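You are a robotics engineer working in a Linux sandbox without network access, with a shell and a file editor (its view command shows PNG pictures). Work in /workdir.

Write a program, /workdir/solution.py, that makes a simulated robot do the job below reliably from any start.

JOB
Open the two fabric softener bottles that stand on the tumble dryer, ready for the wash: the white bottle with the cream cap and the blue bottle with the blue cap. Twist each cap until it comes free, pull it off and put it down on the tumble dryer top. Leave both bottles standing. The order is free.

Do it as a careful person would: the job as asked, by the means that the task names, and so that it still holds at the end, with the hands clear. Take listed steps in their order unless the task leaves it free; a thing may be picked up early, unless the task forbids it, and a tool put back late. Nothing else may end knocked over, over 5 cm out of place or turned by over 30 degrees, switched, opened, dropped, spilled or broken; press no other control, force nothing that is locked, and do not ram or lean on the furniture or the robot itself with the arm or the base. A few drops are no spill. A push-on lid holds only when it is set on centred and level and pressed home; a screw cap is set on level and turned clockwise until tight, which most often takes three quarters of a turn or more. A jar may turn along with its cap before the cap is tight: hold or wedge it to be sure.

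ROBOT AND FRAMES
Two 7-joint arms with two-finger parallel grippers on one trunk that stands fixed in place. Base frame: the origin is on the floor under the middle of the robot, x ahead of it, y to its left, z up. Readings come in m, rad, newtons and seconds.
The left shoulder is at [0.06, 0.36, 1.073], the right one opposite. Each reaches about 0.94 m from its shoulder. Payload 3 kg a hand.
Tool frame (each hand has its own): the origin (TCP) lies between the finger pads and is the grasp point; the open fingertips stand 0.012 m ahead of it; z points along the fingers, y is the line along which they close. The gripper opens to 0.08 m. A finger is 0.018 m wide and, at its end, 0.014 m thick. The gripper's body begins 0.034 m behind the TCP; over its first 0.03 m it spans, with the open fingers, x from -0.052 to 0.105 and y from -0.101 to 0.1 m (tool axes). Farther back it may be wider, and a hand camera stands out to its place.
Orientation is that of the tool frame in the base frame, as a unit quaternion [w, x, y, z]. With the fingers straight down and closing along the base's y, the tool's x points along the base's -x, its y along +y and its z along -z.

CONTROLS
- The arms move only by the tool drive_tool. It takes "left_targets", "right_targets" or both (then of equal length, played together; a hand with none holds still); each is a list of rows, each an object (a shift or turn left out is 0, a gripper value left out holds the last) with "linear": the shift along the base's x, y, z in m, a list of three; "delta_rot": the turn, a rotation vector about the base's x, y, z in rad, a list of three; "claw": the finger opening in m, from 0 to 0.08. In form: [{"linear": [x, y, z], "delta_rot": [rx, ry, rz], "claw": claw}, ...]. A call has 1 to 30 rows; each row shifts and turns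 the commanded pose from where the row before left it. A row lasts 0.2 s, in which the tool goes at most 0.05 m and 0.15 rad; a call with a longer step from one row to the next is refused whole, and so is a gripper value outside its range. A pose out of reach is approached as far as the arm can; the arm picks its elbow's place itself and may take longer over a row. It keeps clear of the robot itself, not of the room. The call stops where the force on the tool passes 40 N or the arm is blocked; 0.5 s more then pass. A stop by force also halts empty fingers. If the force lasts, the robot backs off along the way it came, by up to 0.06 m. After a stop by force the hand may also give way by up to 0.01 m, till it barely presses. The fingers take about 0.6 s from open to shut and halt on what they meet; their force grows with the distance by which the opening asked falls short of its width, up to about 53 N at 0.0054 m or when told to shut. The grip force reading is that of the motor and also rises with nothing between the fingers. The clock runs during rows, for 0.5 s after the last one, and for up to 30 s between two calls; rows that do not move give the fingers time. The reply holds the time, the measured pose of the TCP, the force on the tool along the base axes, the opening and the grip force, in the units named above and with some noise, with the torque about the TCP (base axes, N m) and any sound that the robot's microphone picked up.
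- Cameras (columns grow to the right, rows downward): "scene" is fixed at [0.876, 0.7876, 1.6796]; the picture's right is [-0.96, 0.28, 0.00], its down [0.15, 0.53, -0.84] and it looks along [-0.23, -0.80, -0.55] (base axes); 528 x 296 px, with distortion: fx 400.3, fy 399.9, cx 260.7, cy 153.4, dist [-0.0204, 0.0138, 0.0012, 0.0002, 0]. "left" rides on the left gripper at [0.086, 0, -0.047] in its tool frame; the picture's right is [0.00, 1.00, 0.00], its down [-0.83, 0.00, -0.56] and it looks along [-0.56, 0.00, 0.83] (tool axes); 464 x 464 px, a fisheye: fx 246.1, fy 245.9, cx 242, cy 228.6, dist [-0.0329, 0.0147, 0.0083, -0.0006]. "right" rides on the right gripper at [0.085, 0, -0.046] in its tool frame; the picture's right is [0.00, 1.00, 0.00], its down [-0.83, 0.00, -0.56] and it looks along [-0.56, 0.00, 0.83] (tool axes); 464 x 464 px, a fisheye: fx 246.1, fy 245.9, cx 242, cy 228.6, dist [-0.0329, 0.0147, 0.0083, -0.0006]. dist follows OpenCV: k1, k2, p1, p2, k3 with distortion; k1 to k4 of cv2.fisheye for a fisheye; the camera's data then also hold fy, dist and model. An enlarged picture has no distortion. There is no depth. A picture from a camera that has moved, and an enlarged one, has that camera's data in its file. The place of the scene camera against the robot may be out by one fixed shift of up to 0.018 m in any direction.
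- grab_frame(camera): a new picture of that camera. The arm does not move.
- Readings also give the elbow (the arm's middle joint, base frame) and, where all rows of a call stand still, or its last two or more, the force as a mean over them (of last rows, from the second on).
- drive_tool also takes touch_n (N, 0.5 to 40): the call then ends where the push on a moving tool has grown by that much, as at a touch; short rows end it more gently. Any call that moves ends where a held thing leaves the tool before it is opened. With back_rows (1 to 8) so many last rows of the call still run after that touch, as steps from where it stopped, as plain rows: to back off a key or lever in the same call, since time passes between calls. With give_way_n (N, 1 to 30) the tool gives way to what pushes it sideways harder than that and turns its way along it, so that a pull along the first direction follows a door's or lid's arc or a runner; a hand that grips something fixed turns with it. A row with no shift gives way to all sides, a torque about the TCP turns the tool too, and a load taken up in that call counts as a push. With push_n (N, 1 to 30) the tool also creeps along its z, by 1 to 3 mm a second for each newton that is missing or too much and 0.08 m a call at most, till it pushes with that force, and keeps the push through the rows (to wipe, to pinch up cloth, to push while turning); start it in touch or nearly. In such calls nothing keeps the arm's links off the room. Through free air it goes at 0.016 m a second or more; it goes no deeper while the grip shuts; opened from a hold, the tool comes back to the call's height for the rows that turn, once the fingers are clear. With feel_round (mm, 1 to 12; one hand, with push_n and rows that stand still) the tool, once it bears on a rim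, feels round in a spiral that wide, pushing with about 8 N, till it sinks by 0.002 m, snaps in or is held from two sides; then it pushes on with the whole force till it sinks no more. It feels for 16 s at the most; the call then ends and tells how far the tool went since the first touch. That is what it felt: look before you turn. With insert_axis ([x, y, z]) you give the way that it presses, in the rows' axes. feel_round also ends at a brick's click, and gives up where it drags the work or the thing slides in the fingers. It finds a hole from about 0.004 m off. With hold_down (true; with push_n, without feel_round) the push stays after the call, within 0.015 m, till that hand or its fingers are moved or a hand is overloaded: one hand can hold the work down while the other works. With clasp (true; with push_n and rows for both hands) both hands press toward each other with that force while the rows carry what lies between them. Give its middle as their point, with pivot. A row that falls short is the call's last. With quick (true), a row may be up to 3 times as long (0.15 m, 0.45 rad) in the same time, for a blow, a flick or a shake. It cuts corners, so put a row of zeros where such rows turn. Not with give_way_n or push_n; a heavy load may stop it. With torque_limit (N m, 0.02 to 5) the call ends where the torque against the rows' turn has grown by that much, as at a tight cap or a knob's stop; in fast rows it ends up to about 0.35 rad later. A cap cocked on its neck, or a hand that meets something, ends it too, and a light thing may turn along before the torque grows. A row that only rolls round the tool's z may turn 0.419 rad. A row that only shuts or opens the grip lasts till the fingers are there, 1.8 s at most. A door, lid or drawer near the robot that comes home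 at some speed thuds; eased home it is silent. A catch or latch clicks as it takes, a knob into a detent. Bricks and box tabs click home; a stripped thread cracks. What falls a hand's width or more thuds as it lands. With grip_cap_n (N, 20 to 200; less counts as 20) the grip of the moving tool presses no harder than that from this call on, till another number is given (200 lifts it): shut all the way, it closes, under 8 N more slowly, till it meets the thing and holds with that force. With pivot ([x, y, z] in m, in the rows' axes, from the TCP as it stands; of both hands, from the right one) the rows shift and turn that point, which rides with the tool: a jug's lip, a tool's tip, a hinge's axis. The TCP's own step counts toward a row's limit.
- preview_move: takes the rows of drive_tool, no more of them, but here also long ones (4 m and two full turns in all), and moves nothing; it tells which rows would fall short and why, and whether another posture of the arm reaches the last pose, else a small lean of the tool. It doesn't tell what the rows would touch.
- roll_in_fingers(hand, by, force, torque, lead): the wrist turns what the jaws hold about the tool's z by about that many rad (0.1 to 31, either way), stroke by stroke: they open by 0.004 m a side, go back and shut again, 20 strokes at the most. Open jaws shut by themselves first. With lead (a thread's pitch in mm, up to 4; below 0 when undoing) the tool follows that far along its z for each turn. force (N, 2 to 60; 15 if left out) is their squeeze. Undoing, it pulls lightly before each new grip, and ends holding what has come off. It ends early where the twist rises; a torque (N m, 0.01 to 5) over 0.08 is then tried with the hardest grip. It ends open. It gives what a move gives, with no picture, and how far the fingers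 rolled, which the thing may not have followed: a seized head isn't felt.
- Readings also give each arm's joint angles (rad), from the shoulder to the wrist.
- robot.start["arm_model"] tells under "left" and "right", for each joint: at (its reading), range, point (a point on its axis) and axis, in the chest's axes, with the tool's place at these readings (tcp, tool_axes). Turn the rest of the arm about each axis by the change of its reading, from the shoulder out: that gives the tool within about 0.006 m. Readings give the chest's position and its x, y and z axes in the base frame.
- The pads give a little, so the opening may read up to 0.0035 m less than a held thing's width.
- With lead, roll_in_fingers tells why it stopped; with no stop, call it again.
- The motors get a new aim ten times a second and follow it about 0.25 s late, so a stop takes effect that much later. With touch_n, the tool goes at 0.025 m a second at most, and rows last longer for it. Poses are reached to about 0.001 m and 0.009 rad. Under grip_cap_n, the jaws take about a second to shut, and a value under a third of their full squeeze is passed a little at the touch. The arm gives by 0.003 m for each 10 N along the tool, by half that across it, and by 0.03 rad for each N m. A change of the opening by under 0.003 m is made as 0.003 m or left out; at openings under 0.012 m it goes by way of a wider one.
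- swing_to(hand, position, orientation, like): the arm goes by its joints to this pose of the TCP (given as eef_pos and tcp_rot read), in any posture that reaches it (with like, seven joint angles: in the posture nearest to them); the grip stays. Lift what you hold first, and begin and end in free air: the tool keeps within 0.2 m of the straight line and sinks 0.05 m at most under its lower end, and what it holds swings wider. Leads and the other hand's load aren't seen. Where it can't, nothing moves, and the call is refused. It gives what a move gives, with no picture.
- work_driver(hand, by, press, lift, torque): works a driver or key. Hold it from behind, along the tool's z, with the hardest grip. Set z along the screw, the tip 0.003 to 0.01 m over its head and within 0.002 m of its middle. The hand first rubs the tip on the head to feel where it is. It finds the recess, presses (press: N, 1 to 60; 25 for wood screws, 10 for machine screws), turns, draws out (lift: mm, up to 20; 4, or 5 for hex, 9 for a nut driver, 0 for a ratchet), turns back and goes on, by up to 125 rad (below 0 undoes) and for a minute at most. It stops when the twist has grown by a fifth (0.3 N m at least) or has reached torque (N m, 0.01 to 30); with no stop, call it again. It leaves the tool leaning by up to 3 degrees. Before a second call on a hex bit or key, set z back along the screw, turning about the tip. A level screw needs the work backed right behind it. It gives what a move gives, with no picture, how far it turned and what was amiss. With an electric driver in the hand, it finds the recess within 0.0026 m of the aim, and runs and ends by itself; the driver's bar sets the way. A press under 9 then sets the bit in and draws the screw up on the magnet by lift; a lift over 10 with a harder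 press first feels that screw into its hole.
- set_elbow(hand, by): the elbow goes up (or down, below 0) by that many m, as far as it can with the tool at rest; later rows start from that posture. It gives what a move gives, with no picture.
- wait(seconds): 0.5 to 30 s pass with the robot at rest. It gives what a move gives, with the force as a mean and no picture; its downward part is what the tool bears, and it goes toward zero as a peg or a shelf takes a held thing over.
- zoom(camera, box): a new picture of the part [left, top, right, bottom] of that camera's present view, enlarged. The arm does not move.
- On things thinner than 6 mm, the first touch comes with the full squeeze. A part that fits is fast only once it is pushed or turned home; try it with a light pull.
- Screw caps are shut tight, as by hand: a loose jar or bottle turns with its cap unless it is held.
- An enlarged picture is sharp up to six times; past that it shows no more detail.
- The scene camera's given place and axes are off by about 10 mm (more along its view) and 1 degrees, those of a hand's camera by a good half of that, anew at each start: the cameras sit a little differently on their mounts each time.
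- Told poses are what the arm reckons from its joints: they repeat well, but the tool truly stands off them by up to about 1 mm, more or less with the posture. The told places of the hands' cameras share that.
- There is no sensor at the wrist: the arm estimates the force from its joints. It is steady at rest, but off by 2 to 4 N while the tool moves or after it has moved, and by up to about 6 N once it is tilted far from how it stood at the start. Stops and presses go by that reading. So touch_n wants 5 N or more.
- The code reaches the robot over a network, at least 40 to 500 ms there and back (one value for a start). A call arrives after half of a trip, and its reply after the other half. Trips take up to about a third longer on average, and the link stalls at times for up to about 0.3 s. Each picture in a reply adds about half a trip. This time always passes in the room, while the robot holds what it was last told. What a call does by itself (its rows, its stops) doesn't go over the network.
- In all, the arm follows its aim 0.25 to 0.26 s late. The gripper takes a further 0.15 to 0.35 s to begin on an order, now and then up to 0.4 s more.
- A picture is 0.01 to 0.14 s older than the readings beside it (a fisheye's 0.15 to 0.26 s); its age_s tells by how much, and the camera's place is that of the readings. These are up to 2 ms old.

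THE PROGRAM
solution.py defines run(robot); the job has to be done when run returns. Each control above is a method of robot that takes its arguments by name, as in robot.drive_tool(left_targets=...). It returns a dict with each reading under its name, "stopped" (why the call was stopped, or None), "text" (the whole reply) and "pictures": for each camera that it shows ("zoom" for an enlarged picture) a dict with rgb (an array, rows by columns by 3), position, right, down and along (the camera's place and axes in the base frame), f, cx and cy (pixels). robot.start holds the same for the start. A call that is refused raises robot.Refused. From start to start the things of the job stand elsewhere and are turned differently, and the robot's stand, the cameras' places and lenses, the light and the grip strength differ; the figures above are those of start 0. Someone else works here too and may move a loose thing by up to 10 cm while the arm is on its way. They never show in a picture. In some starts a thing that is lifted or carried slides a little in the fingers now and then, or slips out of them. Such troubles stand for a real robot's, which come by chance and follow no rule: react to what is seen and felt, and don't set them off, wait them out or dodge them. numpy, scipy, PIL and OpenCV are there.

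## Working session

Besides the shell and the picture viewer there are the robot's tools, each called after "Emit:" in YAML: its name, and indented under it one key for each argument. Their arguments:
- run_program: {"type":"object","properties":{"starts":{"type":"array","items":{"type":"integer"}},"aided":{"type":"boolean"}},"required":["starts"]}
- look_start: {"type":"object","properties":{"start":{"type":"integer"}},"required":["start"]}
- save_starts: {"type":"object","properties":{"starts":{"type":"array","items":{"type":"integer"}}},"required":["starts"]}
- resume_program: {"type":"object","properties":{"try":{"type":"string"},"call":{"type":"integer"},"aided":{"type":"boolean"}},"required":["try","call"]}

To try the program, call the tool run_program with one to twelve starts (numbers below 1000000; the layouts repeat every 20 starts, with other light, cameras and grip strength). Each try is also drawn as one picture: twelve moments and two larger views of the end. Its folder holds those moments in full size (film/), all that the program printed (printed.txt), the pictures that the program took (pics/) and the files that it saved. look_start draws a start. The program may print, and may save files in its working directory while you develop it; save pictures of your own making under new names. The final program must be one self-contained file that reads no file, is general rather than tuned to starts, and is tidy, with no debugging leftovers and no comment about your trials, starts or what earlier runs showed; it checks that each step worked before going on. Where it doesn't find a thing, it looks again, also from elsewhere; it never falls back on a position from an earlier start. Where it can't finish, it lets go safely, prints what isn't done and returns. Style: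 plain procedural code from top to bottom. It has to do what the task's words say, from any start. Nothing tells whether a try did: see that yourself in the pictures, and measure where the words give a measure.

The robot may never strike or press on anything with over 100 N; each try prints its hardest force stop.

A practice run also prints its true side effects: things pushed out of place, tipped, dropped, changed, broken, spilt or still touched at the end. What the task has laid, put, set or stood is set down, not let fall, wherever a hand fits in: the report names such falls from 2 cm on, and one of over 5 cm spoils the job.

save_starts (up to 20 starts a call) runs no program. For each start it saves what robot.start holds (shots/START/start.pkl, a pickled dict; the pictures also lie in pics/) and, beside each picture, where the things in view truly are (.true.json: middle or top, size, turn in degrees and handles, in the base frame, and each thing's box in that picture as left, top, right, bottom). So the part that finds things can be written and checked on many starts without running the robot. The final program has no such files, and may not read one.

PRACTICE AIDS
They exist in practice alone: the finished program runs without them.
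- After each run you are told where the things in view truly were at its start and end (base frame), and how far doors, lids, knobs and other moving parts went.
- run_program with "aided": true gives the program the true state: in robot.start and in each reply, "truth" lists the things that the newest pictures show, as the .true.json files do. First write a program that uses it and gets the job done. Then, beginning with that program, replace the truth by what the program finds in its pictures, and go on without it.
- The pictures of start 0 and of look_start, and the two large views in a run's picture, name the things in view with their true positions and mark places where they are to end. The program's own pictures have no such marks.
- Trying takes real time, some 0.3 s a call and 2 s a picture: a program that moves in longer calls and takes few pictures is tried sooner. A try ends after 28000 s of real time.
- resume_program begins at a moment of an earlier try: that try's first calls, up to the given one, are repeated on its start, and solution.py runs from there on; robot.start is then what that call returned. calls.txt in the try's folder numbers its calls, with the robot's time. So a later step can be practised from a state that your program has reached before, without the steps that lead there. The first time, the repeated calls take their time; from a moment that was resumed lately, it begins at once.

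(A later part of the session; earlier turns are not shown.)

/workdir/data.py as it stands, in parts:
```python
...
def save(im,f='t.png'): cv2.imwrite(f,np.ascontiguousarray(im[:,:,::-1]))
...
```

View /workdir/t.png

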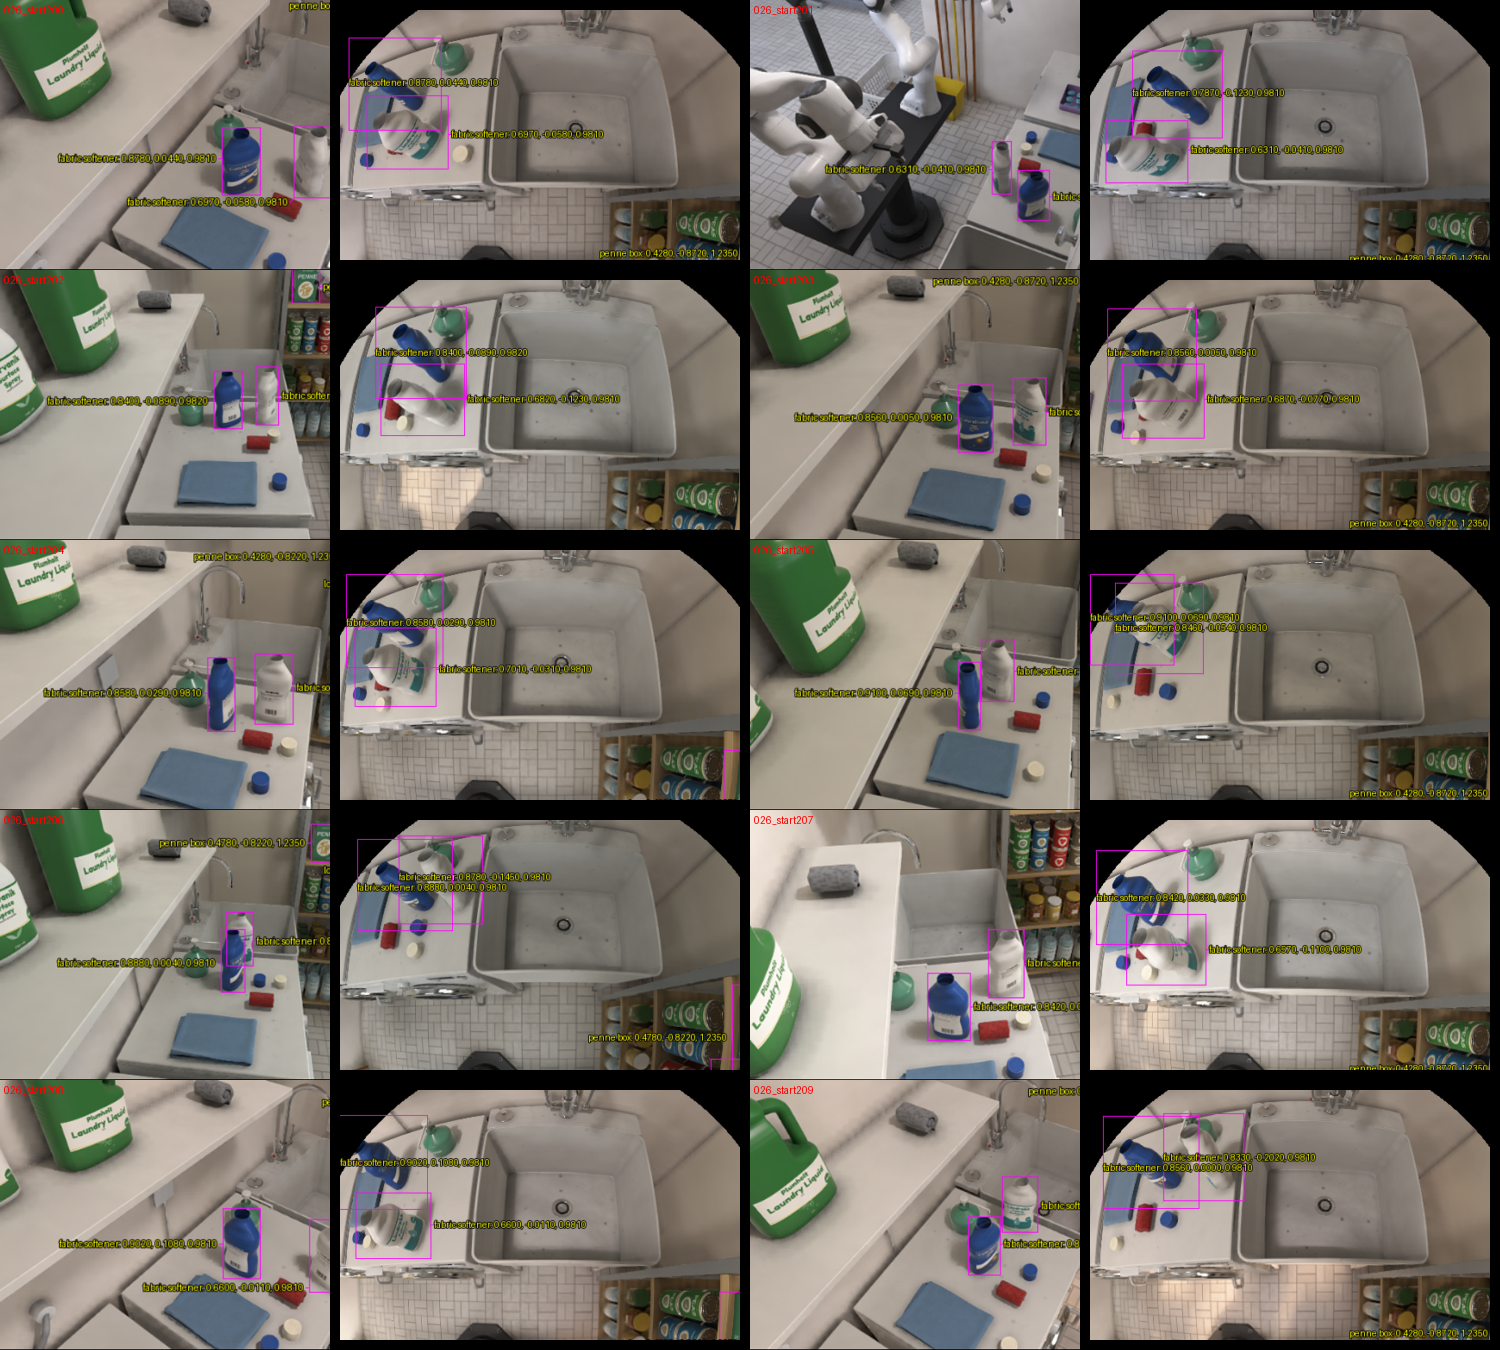

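```bash
cd /workdir; cat > lastp.py <<'E'
import sys, glob
from PIL import Image, ImageDraw
rows=[]
for d in sys.argv[1:]:
    ps=sorted(glob.glob(d+"/pics/*.png"),key=lambda p:int(p.split("/")[-1].split("_")[0]))[-6:]
    rows.append([(d,Image.open(ps[k]).convert("RGB").crop((0,0,464,360))) for k in (1,2,5)])
o=Image.new("RGB",(464*3,360*len(rows)))
for j,r in enumerate(rows):
    for i,(d,t) in enumerate(r):
        ImageDraw.Draw(t).text((3,3),d,fill=(255,0,0)); o.paste(t,(464*i,360*j))
o.save("t.png")
E
python3 lastp.py runs/026_start201 runs/026_start202
```

```text
(no output)
```

View /workdir/t.png

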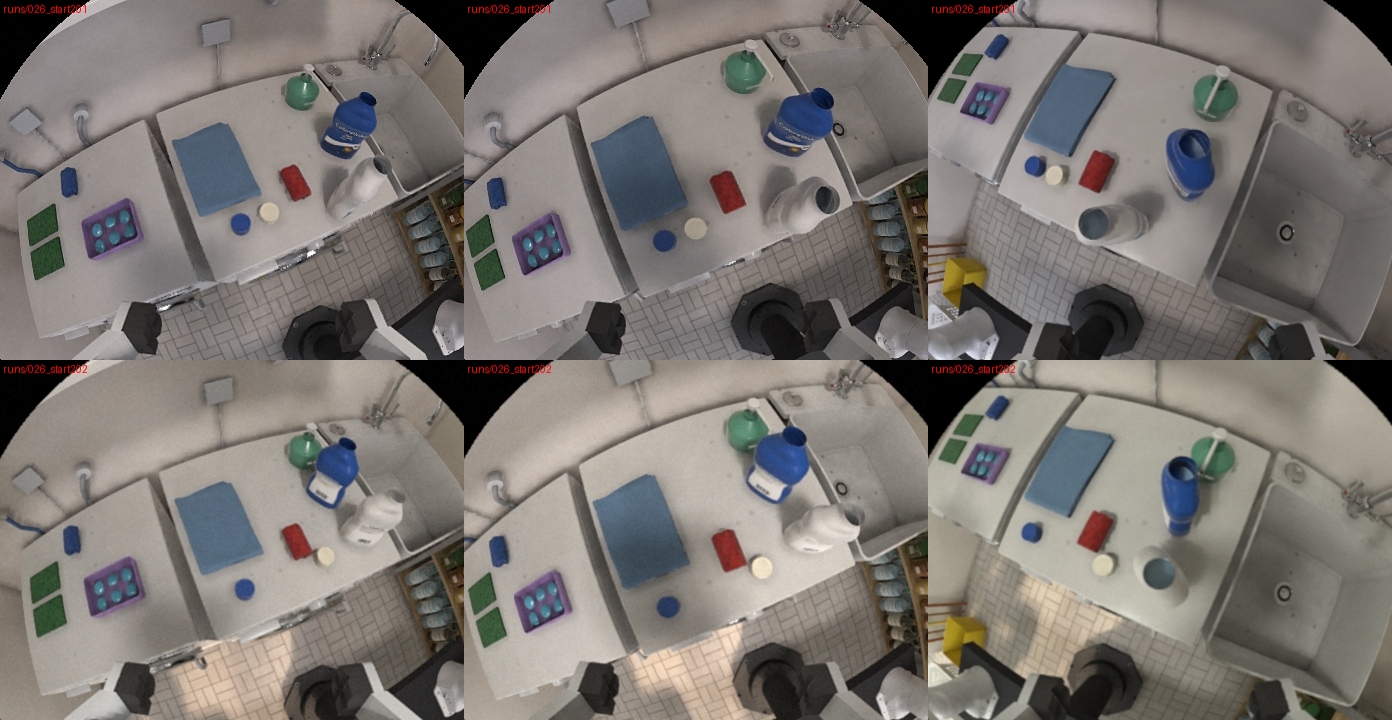

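Emit:
run_program:
  starts: [210,211,212,213,214,215,216,217,218,219]

```text
start 210: the program ran to its end; ended at 450 s after 205 calls; force stops 0; side effects: none; picture: runs/027_start210/film.png
truly, at the start (base frame, m): fabric softener middle [0.674, -0.146, 0.981], turned 103.0 degrees; tumble dryer top top [0.905, 0.05, 0.85], turned -90.0 degrees; fabric softener middle [0.889, -0.058, 0.981], turned -90.0 degrees; lid middle [0.674, -0.146, 1.098], turned 103.0 degrees; lid middle [0.889, -0.058, 1.098], turned -90.0 degrees
truly, at the end (base frame, m): fabric softener middle [0.675, -0.145, 0.981], turned 104.0 degrees; tumble dryer top top [0.905, 0.05, 0.85], turned -90.0 degrees; fabric softener middle [0.869, -0.063, 0.981], turned -92.0 degrees; penne box middle [0.478, -0.872, 1.235], turned -180.0 degrees
truly, parts that move: soap jar pump slides from 0 (shut) to 13 (open) mm: -0 at the start, -0 to -0 on the way, -0 at the end; tumble dryer program dial turns from 0 (shut) to 315 (open) degrees: -0 at the start, -0 to -0 on the way, -0 at the end; tumble dryer water tank slides from 0 (shut) to 200 (open) mm: 0 at the start, 0 to 0 on the way, 0 at the end; tumble dryer power button slides from 0 (shut) to 2 (open) mm: -0 at the start, -0 to -0 on the way, -0 at the end
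Both bottles stand open, and their caps lie on the dryer.

start 211: the program ran to its end; ended at 441 s after 214 calls; force stops 0; side effects: none; picture: runs/027_start211/film.png
truly, at the start (base frame, m): fabric softener middle [0.867, -0.129, 0.981], turned 62.0 degrees; tumble dryer top top [0.905, 0.05, 0.85], turned -90.0 degrees; fabric softener middle [0.705, -0.045, 0.981], turned 53.0 degrees; lid middle [0.705, -0.045, 1.098], turned 53.0 degrees; lid middle [0.867, -0.129, 1.098], turned 62.0 degrees
truly, at the end (base frame, m): fabric softener middle [0.869, -0.127, 0.981], turned 62.0 degrees; tumble dryer top top [0.905, 0.05, 0.85], turned -90.0 degrees; fabric softener middle [0.685, -0.03, 0.981], turned 49.0 degrees; penne box middle [0.478, -0.872, 1.235], turned -180.0 degrees
truly, parts that move: soap jar pump slides from 0 (shut) to 13 (open) mm: -0 at the start, -0 to -0 on the way, -0 at the end; tumble dryer program dial turns from 0 (shut) to 315 (open) degrees: -0 at the start, -0 to -0 on the way, -0 at the end; tumble dryer start button slides from 0 (shut) to 2 (open) mm: -0 at the start, -0 to -0 on the way, -0 at the end; tumble dryer power button slides from 0 (shut) to 2 (open) mm: -0 at the start, -0 to -0 on the way, -0 at the end; tumble dryer water tank slides from 0 (shut) to 200 (open) mm: 0 at the start, 0 to 0 on the way, 0 at the end
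Both bottles stand open, and their caps lie on the dryer.

start 212: the program ran to its end; ended at 482 s after 235 calls; force stops 0; side effects: none; picture: runs/027_start212/film.png
truly, at the start (base frame, m): fabric softener middle [0.836, -0.125, 0.981], turned -52.0 degrees; tumble dryer top top [0.855, 0.05, 0.85], turned -90.0 degrees; fabric softener middle [0.946, 0.06, 0.981], turned -125.0 degrees; lid middle [0.836, -0.125, 1.098], turned -52.0 degrees
truly, at the end (base frame, m): fabric softener middle [0.837, -0.125, 0.981], turned -50.0 degrees; tumble dryer top top [0.855, 0.05, 0.85], turned -90.0 degrees; fabric softener middle [0.921, 0.069, 0.981], turned -127.0 degrees; penne box middle [0.428, -0.872, 1.235], turned -180.0 degrees
truly, parts that move: soap jar pump slides from 0 (shut) to 13 (open) mm: -0 at the start, -0 to -0 on the way, -0 at the end; tumble dryer program dial turns from 0 (shut) to 315 (open) degrees: -0 at the start, -0 to -0 on the way, -0 at the end; tumble dryer water tank slides from 0 (shut) to 200 (open) mm: 0 at the start, 0 to 0 on the way, 0 at the end
Both bottles stand open, and their caps lie on the dryer.

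start 213: the program ran to its end; ended at 422 s after 205 calls; force stops 0; side effects: none; picture: runs/027_start213/film.png
truly, at the start (base frame, m): fabric softener middle [0.652, -0.184, 0.981], turned -55.0 degrees; tumble dryer top top [0.855, 0.05, 0.85], turned -90.0 degrees; fabric softener middle [0.719, -0.038, 0.981], turned 11.0 degrees; lid middle [0.652, -0.184, 1.098], turned -55.0 degrees; lid middle [0.719, -0.038, 1.098], turned 11.0 degrees
truly, at the end (base frame, m): fabric softener middle [0.653, -0.184, 0.981], turned -52.0 degrees; tumble dryer top top [0.855, 0.05, 0.85], turned -90.0 degrees; fabric softener middle [0.721, -0.037, 0.981], turned 11.0 degrees; penne box middle [0.428, -0.872, 1.235], turned -180.0 degrees
truly, parts that move: soap jar pump slides from 0 (shut) to 13 (open) mm: -0 at the start, -0 to -0 on the way, -0 at the end; tumble dryer program dial turns from 0 (shut) to 315 (open) degrees: -0 at the start, -0 to -0 on the way, -0 at the end; tumble dryer water tank slides from 0 (shut) to 200 (open) mm: 0 at the start, 0 to 0 on the way, 0 at the end; tumble dryer start button slides from 0 (shut) to 2 (open) mm: -0 at the start, -0 to -0 on the way, -0 at the end
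Both bottles stand open, and their caps lie on the dryer.

start 214: the program ran to its end; ended at 371 s after 189 calls; force stops 0; side effects: none; picture: runs/027_start214/film.png
truly, at the start (base frame, m): fabric softener middle [0.663, -0.225, 0.981], turned -67.0 degrees; tumble dryer top top [0.855, 0.0, 0.85], turned -90.0 degrees; fabric softener middle [0.859, -0.041, 0.981], turned -54.0 degrees; lid middle [0.663, -0.225, 1.098], turned -67.0 degrees
truly, at the end (base frame, m): fabric softener middle [0.661, -0.226, 0.981], turned -64.0 degrees; tumble dryer top top [0.855, 0.0, 0.85], turned -90.0 degrees; fabric softener middle [0.857, -0.04, 0.981], turned -47.0 degrees
truly, parts that move: soap jar pump slides from 0 (shut) to 13 (open) mm: -0 at the start, -0 to -0 on the way, -0 at the end; tumble dryer program dial turns from 0 (shut) to 315 (open) degrees: -0 at the start, -0 to -0 on the way, -0 at the end; tumble dryer water tank slides from 0 (shut) to 200 (open) mm: 0 at the start, 0 to 0 on the way, 0 at the end; tumble dryer power button slides from 0 (shut) to 2 (open) mm: -0 at the start, -0 to -0 on the way, -0 at the end
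Both bottles stand open, and their caps lie on the dryer.

start 215: the program ran to its end; ended at 347 s after 189 calls; force stops 0; side effects: none; picture: runs/027_start215/film.png
truly, at the start (base frame, m): fabric softener middle [0.614, -0.161, 0.981], turned 179.0 degrees; tumble dryer top top [0.855, 0.05, 0.85], turned -90.0 degrees; fabric softener middle [0.752, -0.098, 0.981], turned 174.0 degrees; lid middle [0.614, -0.161, 1.098], turned 179.0 degrees; lid middle [0.752, -0.098, 1.098], turned 174.0 degrees; rolled socks middle [0.72, 0.07, 0.88], turned 0.0 degrees
truly, at the end (base frame, m): fabric softener middle [0.614, -0.161, 0.981], turned 179.0 degrees; tumble dryer top top [0.855, 0.05, 0.85], turned -90.0 degrees; fabric softener middle [0.755, -0.094, 0.981], turned 175.0 degrees; penne box middle [0.428, -0.872, 1.235], turned -180.0 degrees
truly, parts that move: soap jar pump slides from 0 (shut) to 13 (open) mm: -0 at the start, -0 to -0 on the way, -0 at the end; tumble dryer program dial turns from 0 (shut) to 315 (open) degrees: -0 at the start, -0 to -0 on the way, -0 at the end; tumble dryer water tank slides from 0 (shut) to 200 (open) mm: 0 at the start, 0 to 0 on the way, 0 at the end; tumble dryer power button slides from 0 (shut) to 2 (open) mm: -0 at the start, -0 to -0 on the way, -0 at the end; tumble dryer start button slides from 0 (shut) to 2 (open) mm: -0 at the start, -0 to -0 on the way, -0 at the end; tumble dryer door turns from 0 (shut) to 130 (open) degrees: 0 at the start, 0 to 0 on the way, 0 at the end
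Both bottles stand open, and their caps lie on the dryer.

start 216: the program ran to its end; ended at 512 s after 215 calls; force stops 0; side effects: none; picture: runs/027_start216/film.png
truly, at the start (base frame, m): fabric softener middle [0.739, -0.184, 0.981], turned -24.0 degrees; tumble dryer top top [0.855, 0.0, 0.85], turned -90.0 degrees; fabric softener middle [0.928, -0.013, 0.981], turned 45.0 degrees; lid middle [0.739, -0.184, 1.098], turned -24.0 degrees; lid middle [0.928, -0.013, 1.098], turned 45.0 degrees; rolled socks middle [0.72, 0.02, 0.88], turned 0.0 degrees
truly, at the end (base frame, m): fabric softener middle [0.739, -0.182, 0.981], turned -23.0 degrees; tumble dryer top top [0.855, 0.0, 0.85], turned -90.0 degrees; fabric softener middle [0.905, -0.001, 0.981], turned 44.0 degrees
truly, parts that move: soap jar pump slides from 0 (shut) to 13 (open) mm: -0 at the start, -0 to -0 on the way, -0 at the end; tumble dryer program dial turns from 0 (shut) to 315 (open) degrees: -0 at the start, -0 to -0 on the way, -0 at the end; tumble dryer water tank slides from 0 (shut) to 200 (open) mm: 0 at the start, 0 to 0 on the way, 0 at the end; tumble dryer power button slides from 0 (shut) to 2 (open) mm: -0 at the start, -0 to -0 on the way, -0 at the end
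Both bottles stand open, and their caps lie on the dryer.

start 217: the program ran to its end; ended at 566 s after 266 calls; force stops 0; side effects: none; picture: runs/027_start217/film.png
truly, at the start (base frame, m): fabric softener middle [0.863, -0.027, 0.981], turned -1.0 degrees; tumble dryer top top [0.855, 0.05, 0.85], turned -90.0 degrees; fabric softener middle [0.84, 0.1, 0.981], turned 0.0 degrees
truly, at the end (base frame, m): fabric softener middle [0.84, -0.036, 0.981], turned -1.0 degrees; fabric softener middle [0.841, 0.099, 0.981], turned 1.0 degrees; penne box middle [0.428, -0.872, 1.235], turned -180.0 degrees
truly, parts that move: soap jar pump slides from 0 (shut) to 13 (open) mm: -0 at the start, -0 to -0 on the way, -0 at the end; tumble dryer program dial turns from 0 (shut) to 315 (open) degrees: -0 at the start, -0 to -0 on the way, -0 at the end; tumble dryer water tank slides from 0 (shut) to 200 (open) mm: 0 at the start, 0 to 0 on the way, 0 at the end
Both bottles stand open, and their caps lie on the dryer.

start 218: the program ran to its end; ended at 410 s after 207 calls; force stops 0; side effects: none; picture: runs/027_start218/film.png
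truly, at the start (base frame, m): fabric softener middle [0.705, -0.083, 0.981], turned -152.0 degrees; tumble dryer top top [0.855, 0.0, 0.85], turned -90.0 degrees; fabric softener middle [0.624, 0.14, 0.981], turned -150.0 degrees; lid middle [0.624, 0.14, 1.098], turned -150.0 degrees; lid middle [0.705, -0.083, 1.098], turned -152.0 degrees
truly, at the end (base frame, m): fabric softener middle [0.705, -0.082, 0.982], turned -149.0 degrees; tumble dryer top top [0.855, 0.0, 0.85], turned -90.0 degrees; fabric softener middle [0.625, 0.141, 0.982], turned -152.0 degrees
truly, parts that move: soap jar pump slides from 0 (shut) to 13 (open) mm: -0 at the start, -0 to -0 on the way, -0 at the end; tumble dryer program dial turns from 0 (shut) to 315 (open) degrees: -0 at the start, -0 to -0 on the way, -0 at the end; tumble dryer water tank slides from 0 (shut) to 200 (open) mm: 0 at the start, 0 to 0 on the way, 0 at the end; washing machine start button slides from 0 (shut) to 2 (open) mm: -0 at the start, -0 to -0 on the way, -0 at the end; washing machine power button slides from 0 (shut) to 2 (open) mm: -0 at the start, -0 to -0 on the way, -0 at the end; tumble dryer door turns from 0 (shut) to 130 (open) degrees: 0 at the start, 0 to 0 on the way, 0 at the end
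Both bottles stand open, and their caps lie on the dryer.

start 219: the program ran to its end; ended at 343 s after 184 calls; force stops 0; side effects: none; picture: runs/027_start219/film.png
truly, at the start (base frame, m): fabric softener middle [0.82, -0.084, 0.981], turned 12.0 degrees; tumble dryer top top [0.855, 0.1, 0.85], turned -90.0 degrees; fabric softener middle [0.607, 0.097, 0.981], turned -66.0 degrees; lid middle [0.607, 0.097, 1.098], turned -66.0 degrees; lid middle [0.82, -0.084, 1.098], turned 12.0 degrees; rolled socks middle [0.72, 0.12, 0.88], turned 0.0 degrees
truly, at the end (base frame, m): fabric softener middle [0.821, -0.082, 0.981], turned 13.0 degrees; tumble dryer top top [0.855, 0.1, 0.85], turned -90.0 degrees; fabric softener middle [0.606, 0.094, 0.981], turned -62.0 degrees; penne box middle [0.428, -0.822, 1.235], turned -180.0 degrees; long rice box middle [0.287, -0.824, 1.225], turned -179.0 degrees
truly, parts that move: soap jar pump slides from 0 (shut) to 13 (open) mm: -0 at the start, -0 to -0 on the way, -0 at the end; tumble dryer program dial turns from 0 (shut) to 315 (open) degrees: -0 at the start, -0 to -0 on the way, -0 at the end; tumble dryer water tank slides from 0 (shut) to 200 (open) mm: 0 at the start, 0 to 0 on the way, 0 at the end
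Both bottles stand open, and their caps lie on the dryer.
```

```bash
cd /workdir; md5sum solution.py runs/027_start219/solution.py; python3 - <<'E'
import glob
from PIL import Image, ImageDraw
ds=sorted(glob.glob("runs/027_start*"))
o=Image.new("RGB",(464*4,330*3))
for k,d in enumerate(ds):
    ps=sorted(glob.glob(d+"/pics/*.png"),key=lambda p:int(p.split("/")[-1].split("_")[0]))[-6:]
    t=Image.open(ps[2]).convert("RGB").crop((0,0,464,330)); ImageDraw.Draw(t).text((3,3),d[5:],fill=(255,0,0))
    o.paste(t,(464*(k%4),330*(k//4)))
o.save("t.png")
E
cat runs/02[67]_start*/printed.txt | sort | uniq -c; head -5 runs/027_start210/calls.txt; tail -45 runs/027_start210/calls.txt | cut -c1-220; echo; grep -il "slip\|left the tool\|thud" runs/02[67]_start*/calls.txt runs/017_start103/calls.txt runs/017_start107/calls.txt
```

```text
539144fa09167f5f4215fda2fcf33bb4  solution.py
539144fa09167f5f4215fda2fcf33bb4  runs/027_start219/solution.py
     20 Both bottles stand open, and their caps lie on the dryer.
1 3.5 s swing_to
2 7.0 s swing_to
3 10.4 s swing_to
4 13.6 s swing_to
5 14.7 s swing_to
159 360.4 s drive_tool
160 361.6 s drive_tool
161 363.5 s drive_tool
162 365.3 s drive_tool
163 366.9 s drive_tool
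164 368.8 s drive_tool
165 370.0 s drive_tool
166 375.2 s drive_tool
167 379.4 s drive_tool
168 380.8 s drive_tool
169 384.0 s drive_tool
170 387.6 s swing_to
171 390.6 s swing_to
172 390.9 s grab_frame
173 393.3 s drive_tool
174 393.6 s grab_frame
175 396.9 s drive_tool
176 398.9 s drive_tool
177 400.1 s drive_tool
178 402.9 s drive_tool
179 405.3 s drive_tool
180 406.9 s drive_tool
181 408.8 s drive_tool
182 410.0 s drive_tool
183 416.9 s drive_tool
184 420.9 s drive_tool
185 422.3 s drive_tool
186 425.6 s drive_tool
187 426.7 s swing_to
188 429.7 s swing_to
189 431.9 s swing_to
190 433.0 s swing_to
191 433.3 s grab_frame
192 435.2 s swing_to
193 435.5 s grab_frame
194 437.5 s swing_to
195 437.8 s grab_frame
196 440.1 s swing_to
197 442.0 s swing_to
198 442.3 s grab_frame
199 444.1 s swing_to
200 444.5 s grab_frame
201 446.6 s swing_to
202 446.9 s grab_frame
203 449.9 s swing_to
```

View /workdir/t.png

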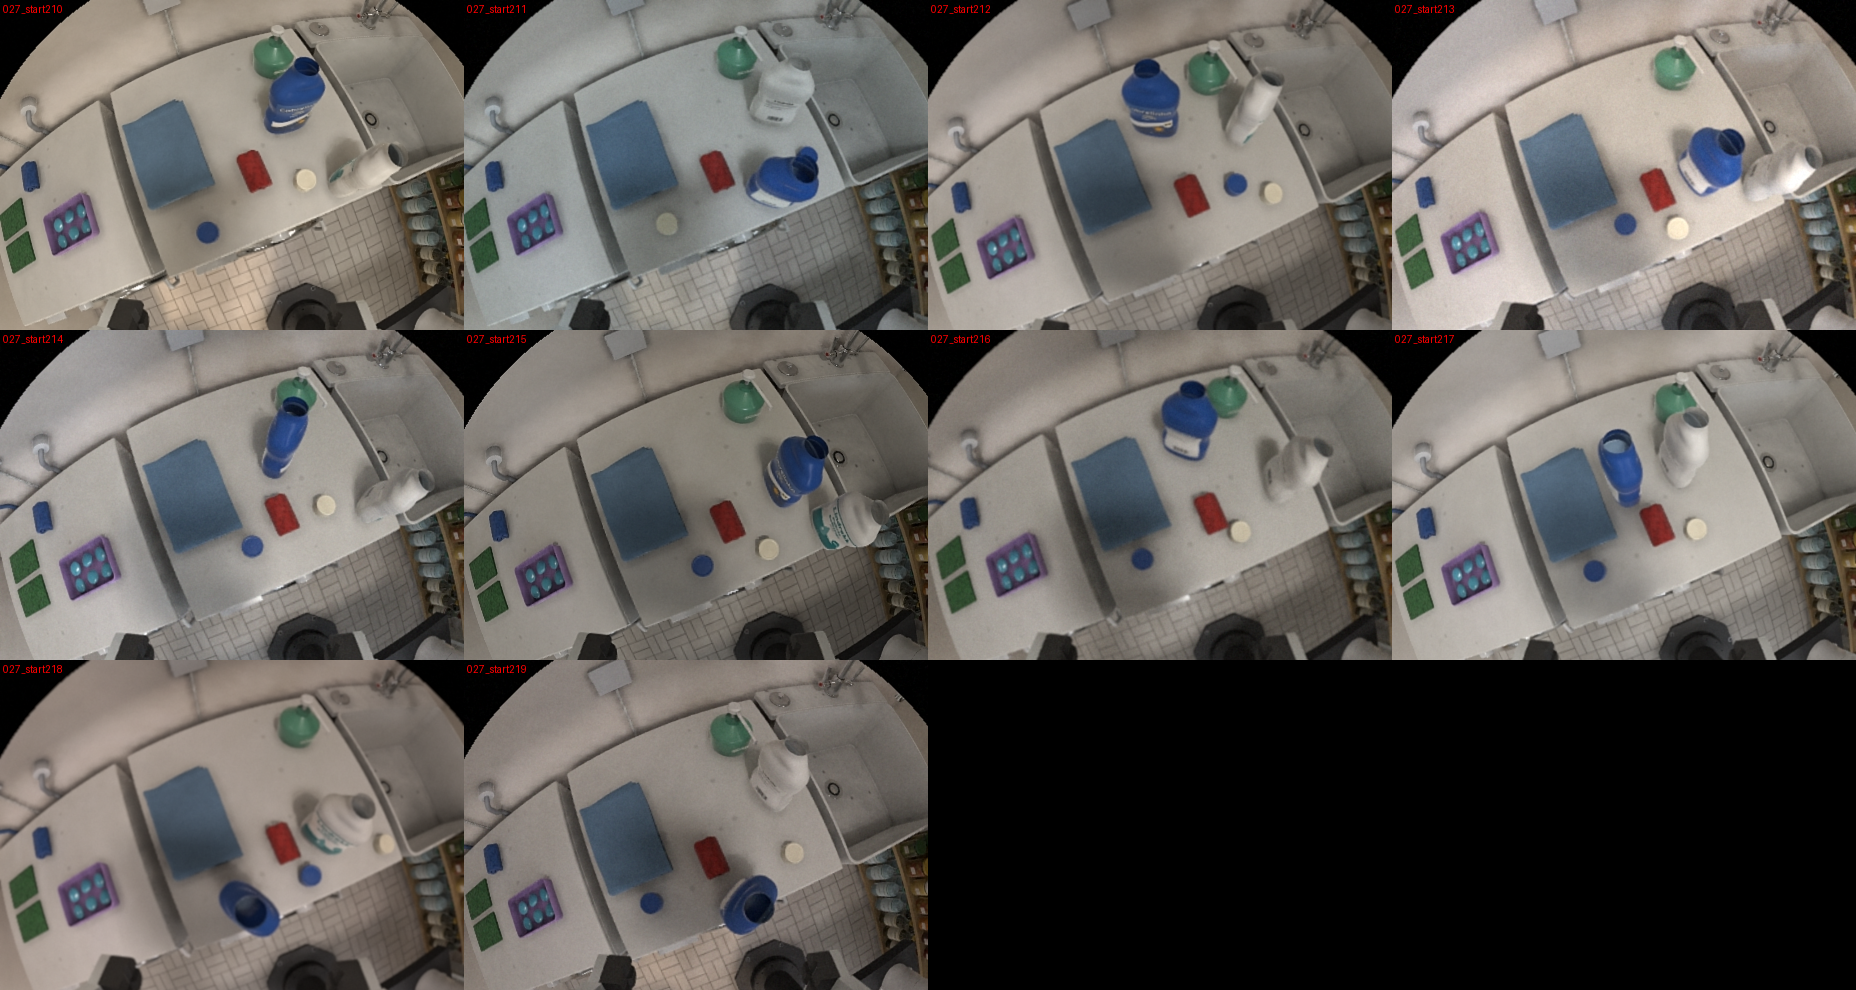

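```bash
cd /workdir; python3 lastp.py runs/027_start211; grep -nE "#" solution.py | cut -c1-130
```

```text
23:# The bottle: height, half width, half thickness and squareness of its sections (m, from its foot).
37:# Ways to a grip: the least and the most that they run along the fingers, and the height they start from.
44:# The dryer's top, its controls in front, and the wall shelf over its rear part (m, from its front edge).
65:# The middles of the open pads in the tool frame, and how far a camera may sit off its told place (m, rad).
68:# From red, green and blue to brightness, yellowness and redness.
73:# Balls that cover the hand and its camera: x, y, z in the tool frame, and radius.
89:# ---------------------------------------------------------------- geometry
133:# ---------------------------------------------------------------- arms
198:# ---------------------------------------------------------------- planning
601:# ---------------------------------------------------------------- moving
749:# ---------------------------------------------------------------- seeing
1097:# ---------------------------------------------------------------- the job
```

View /workdir/t.png

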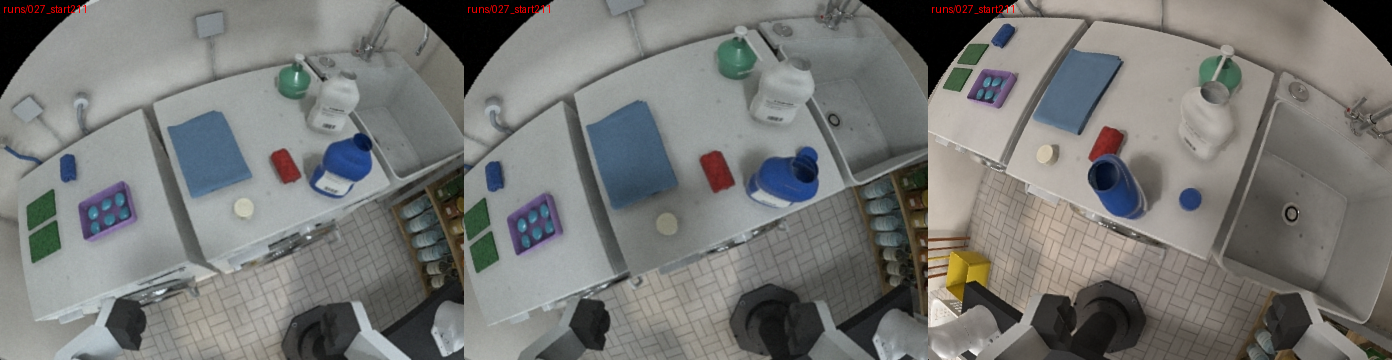

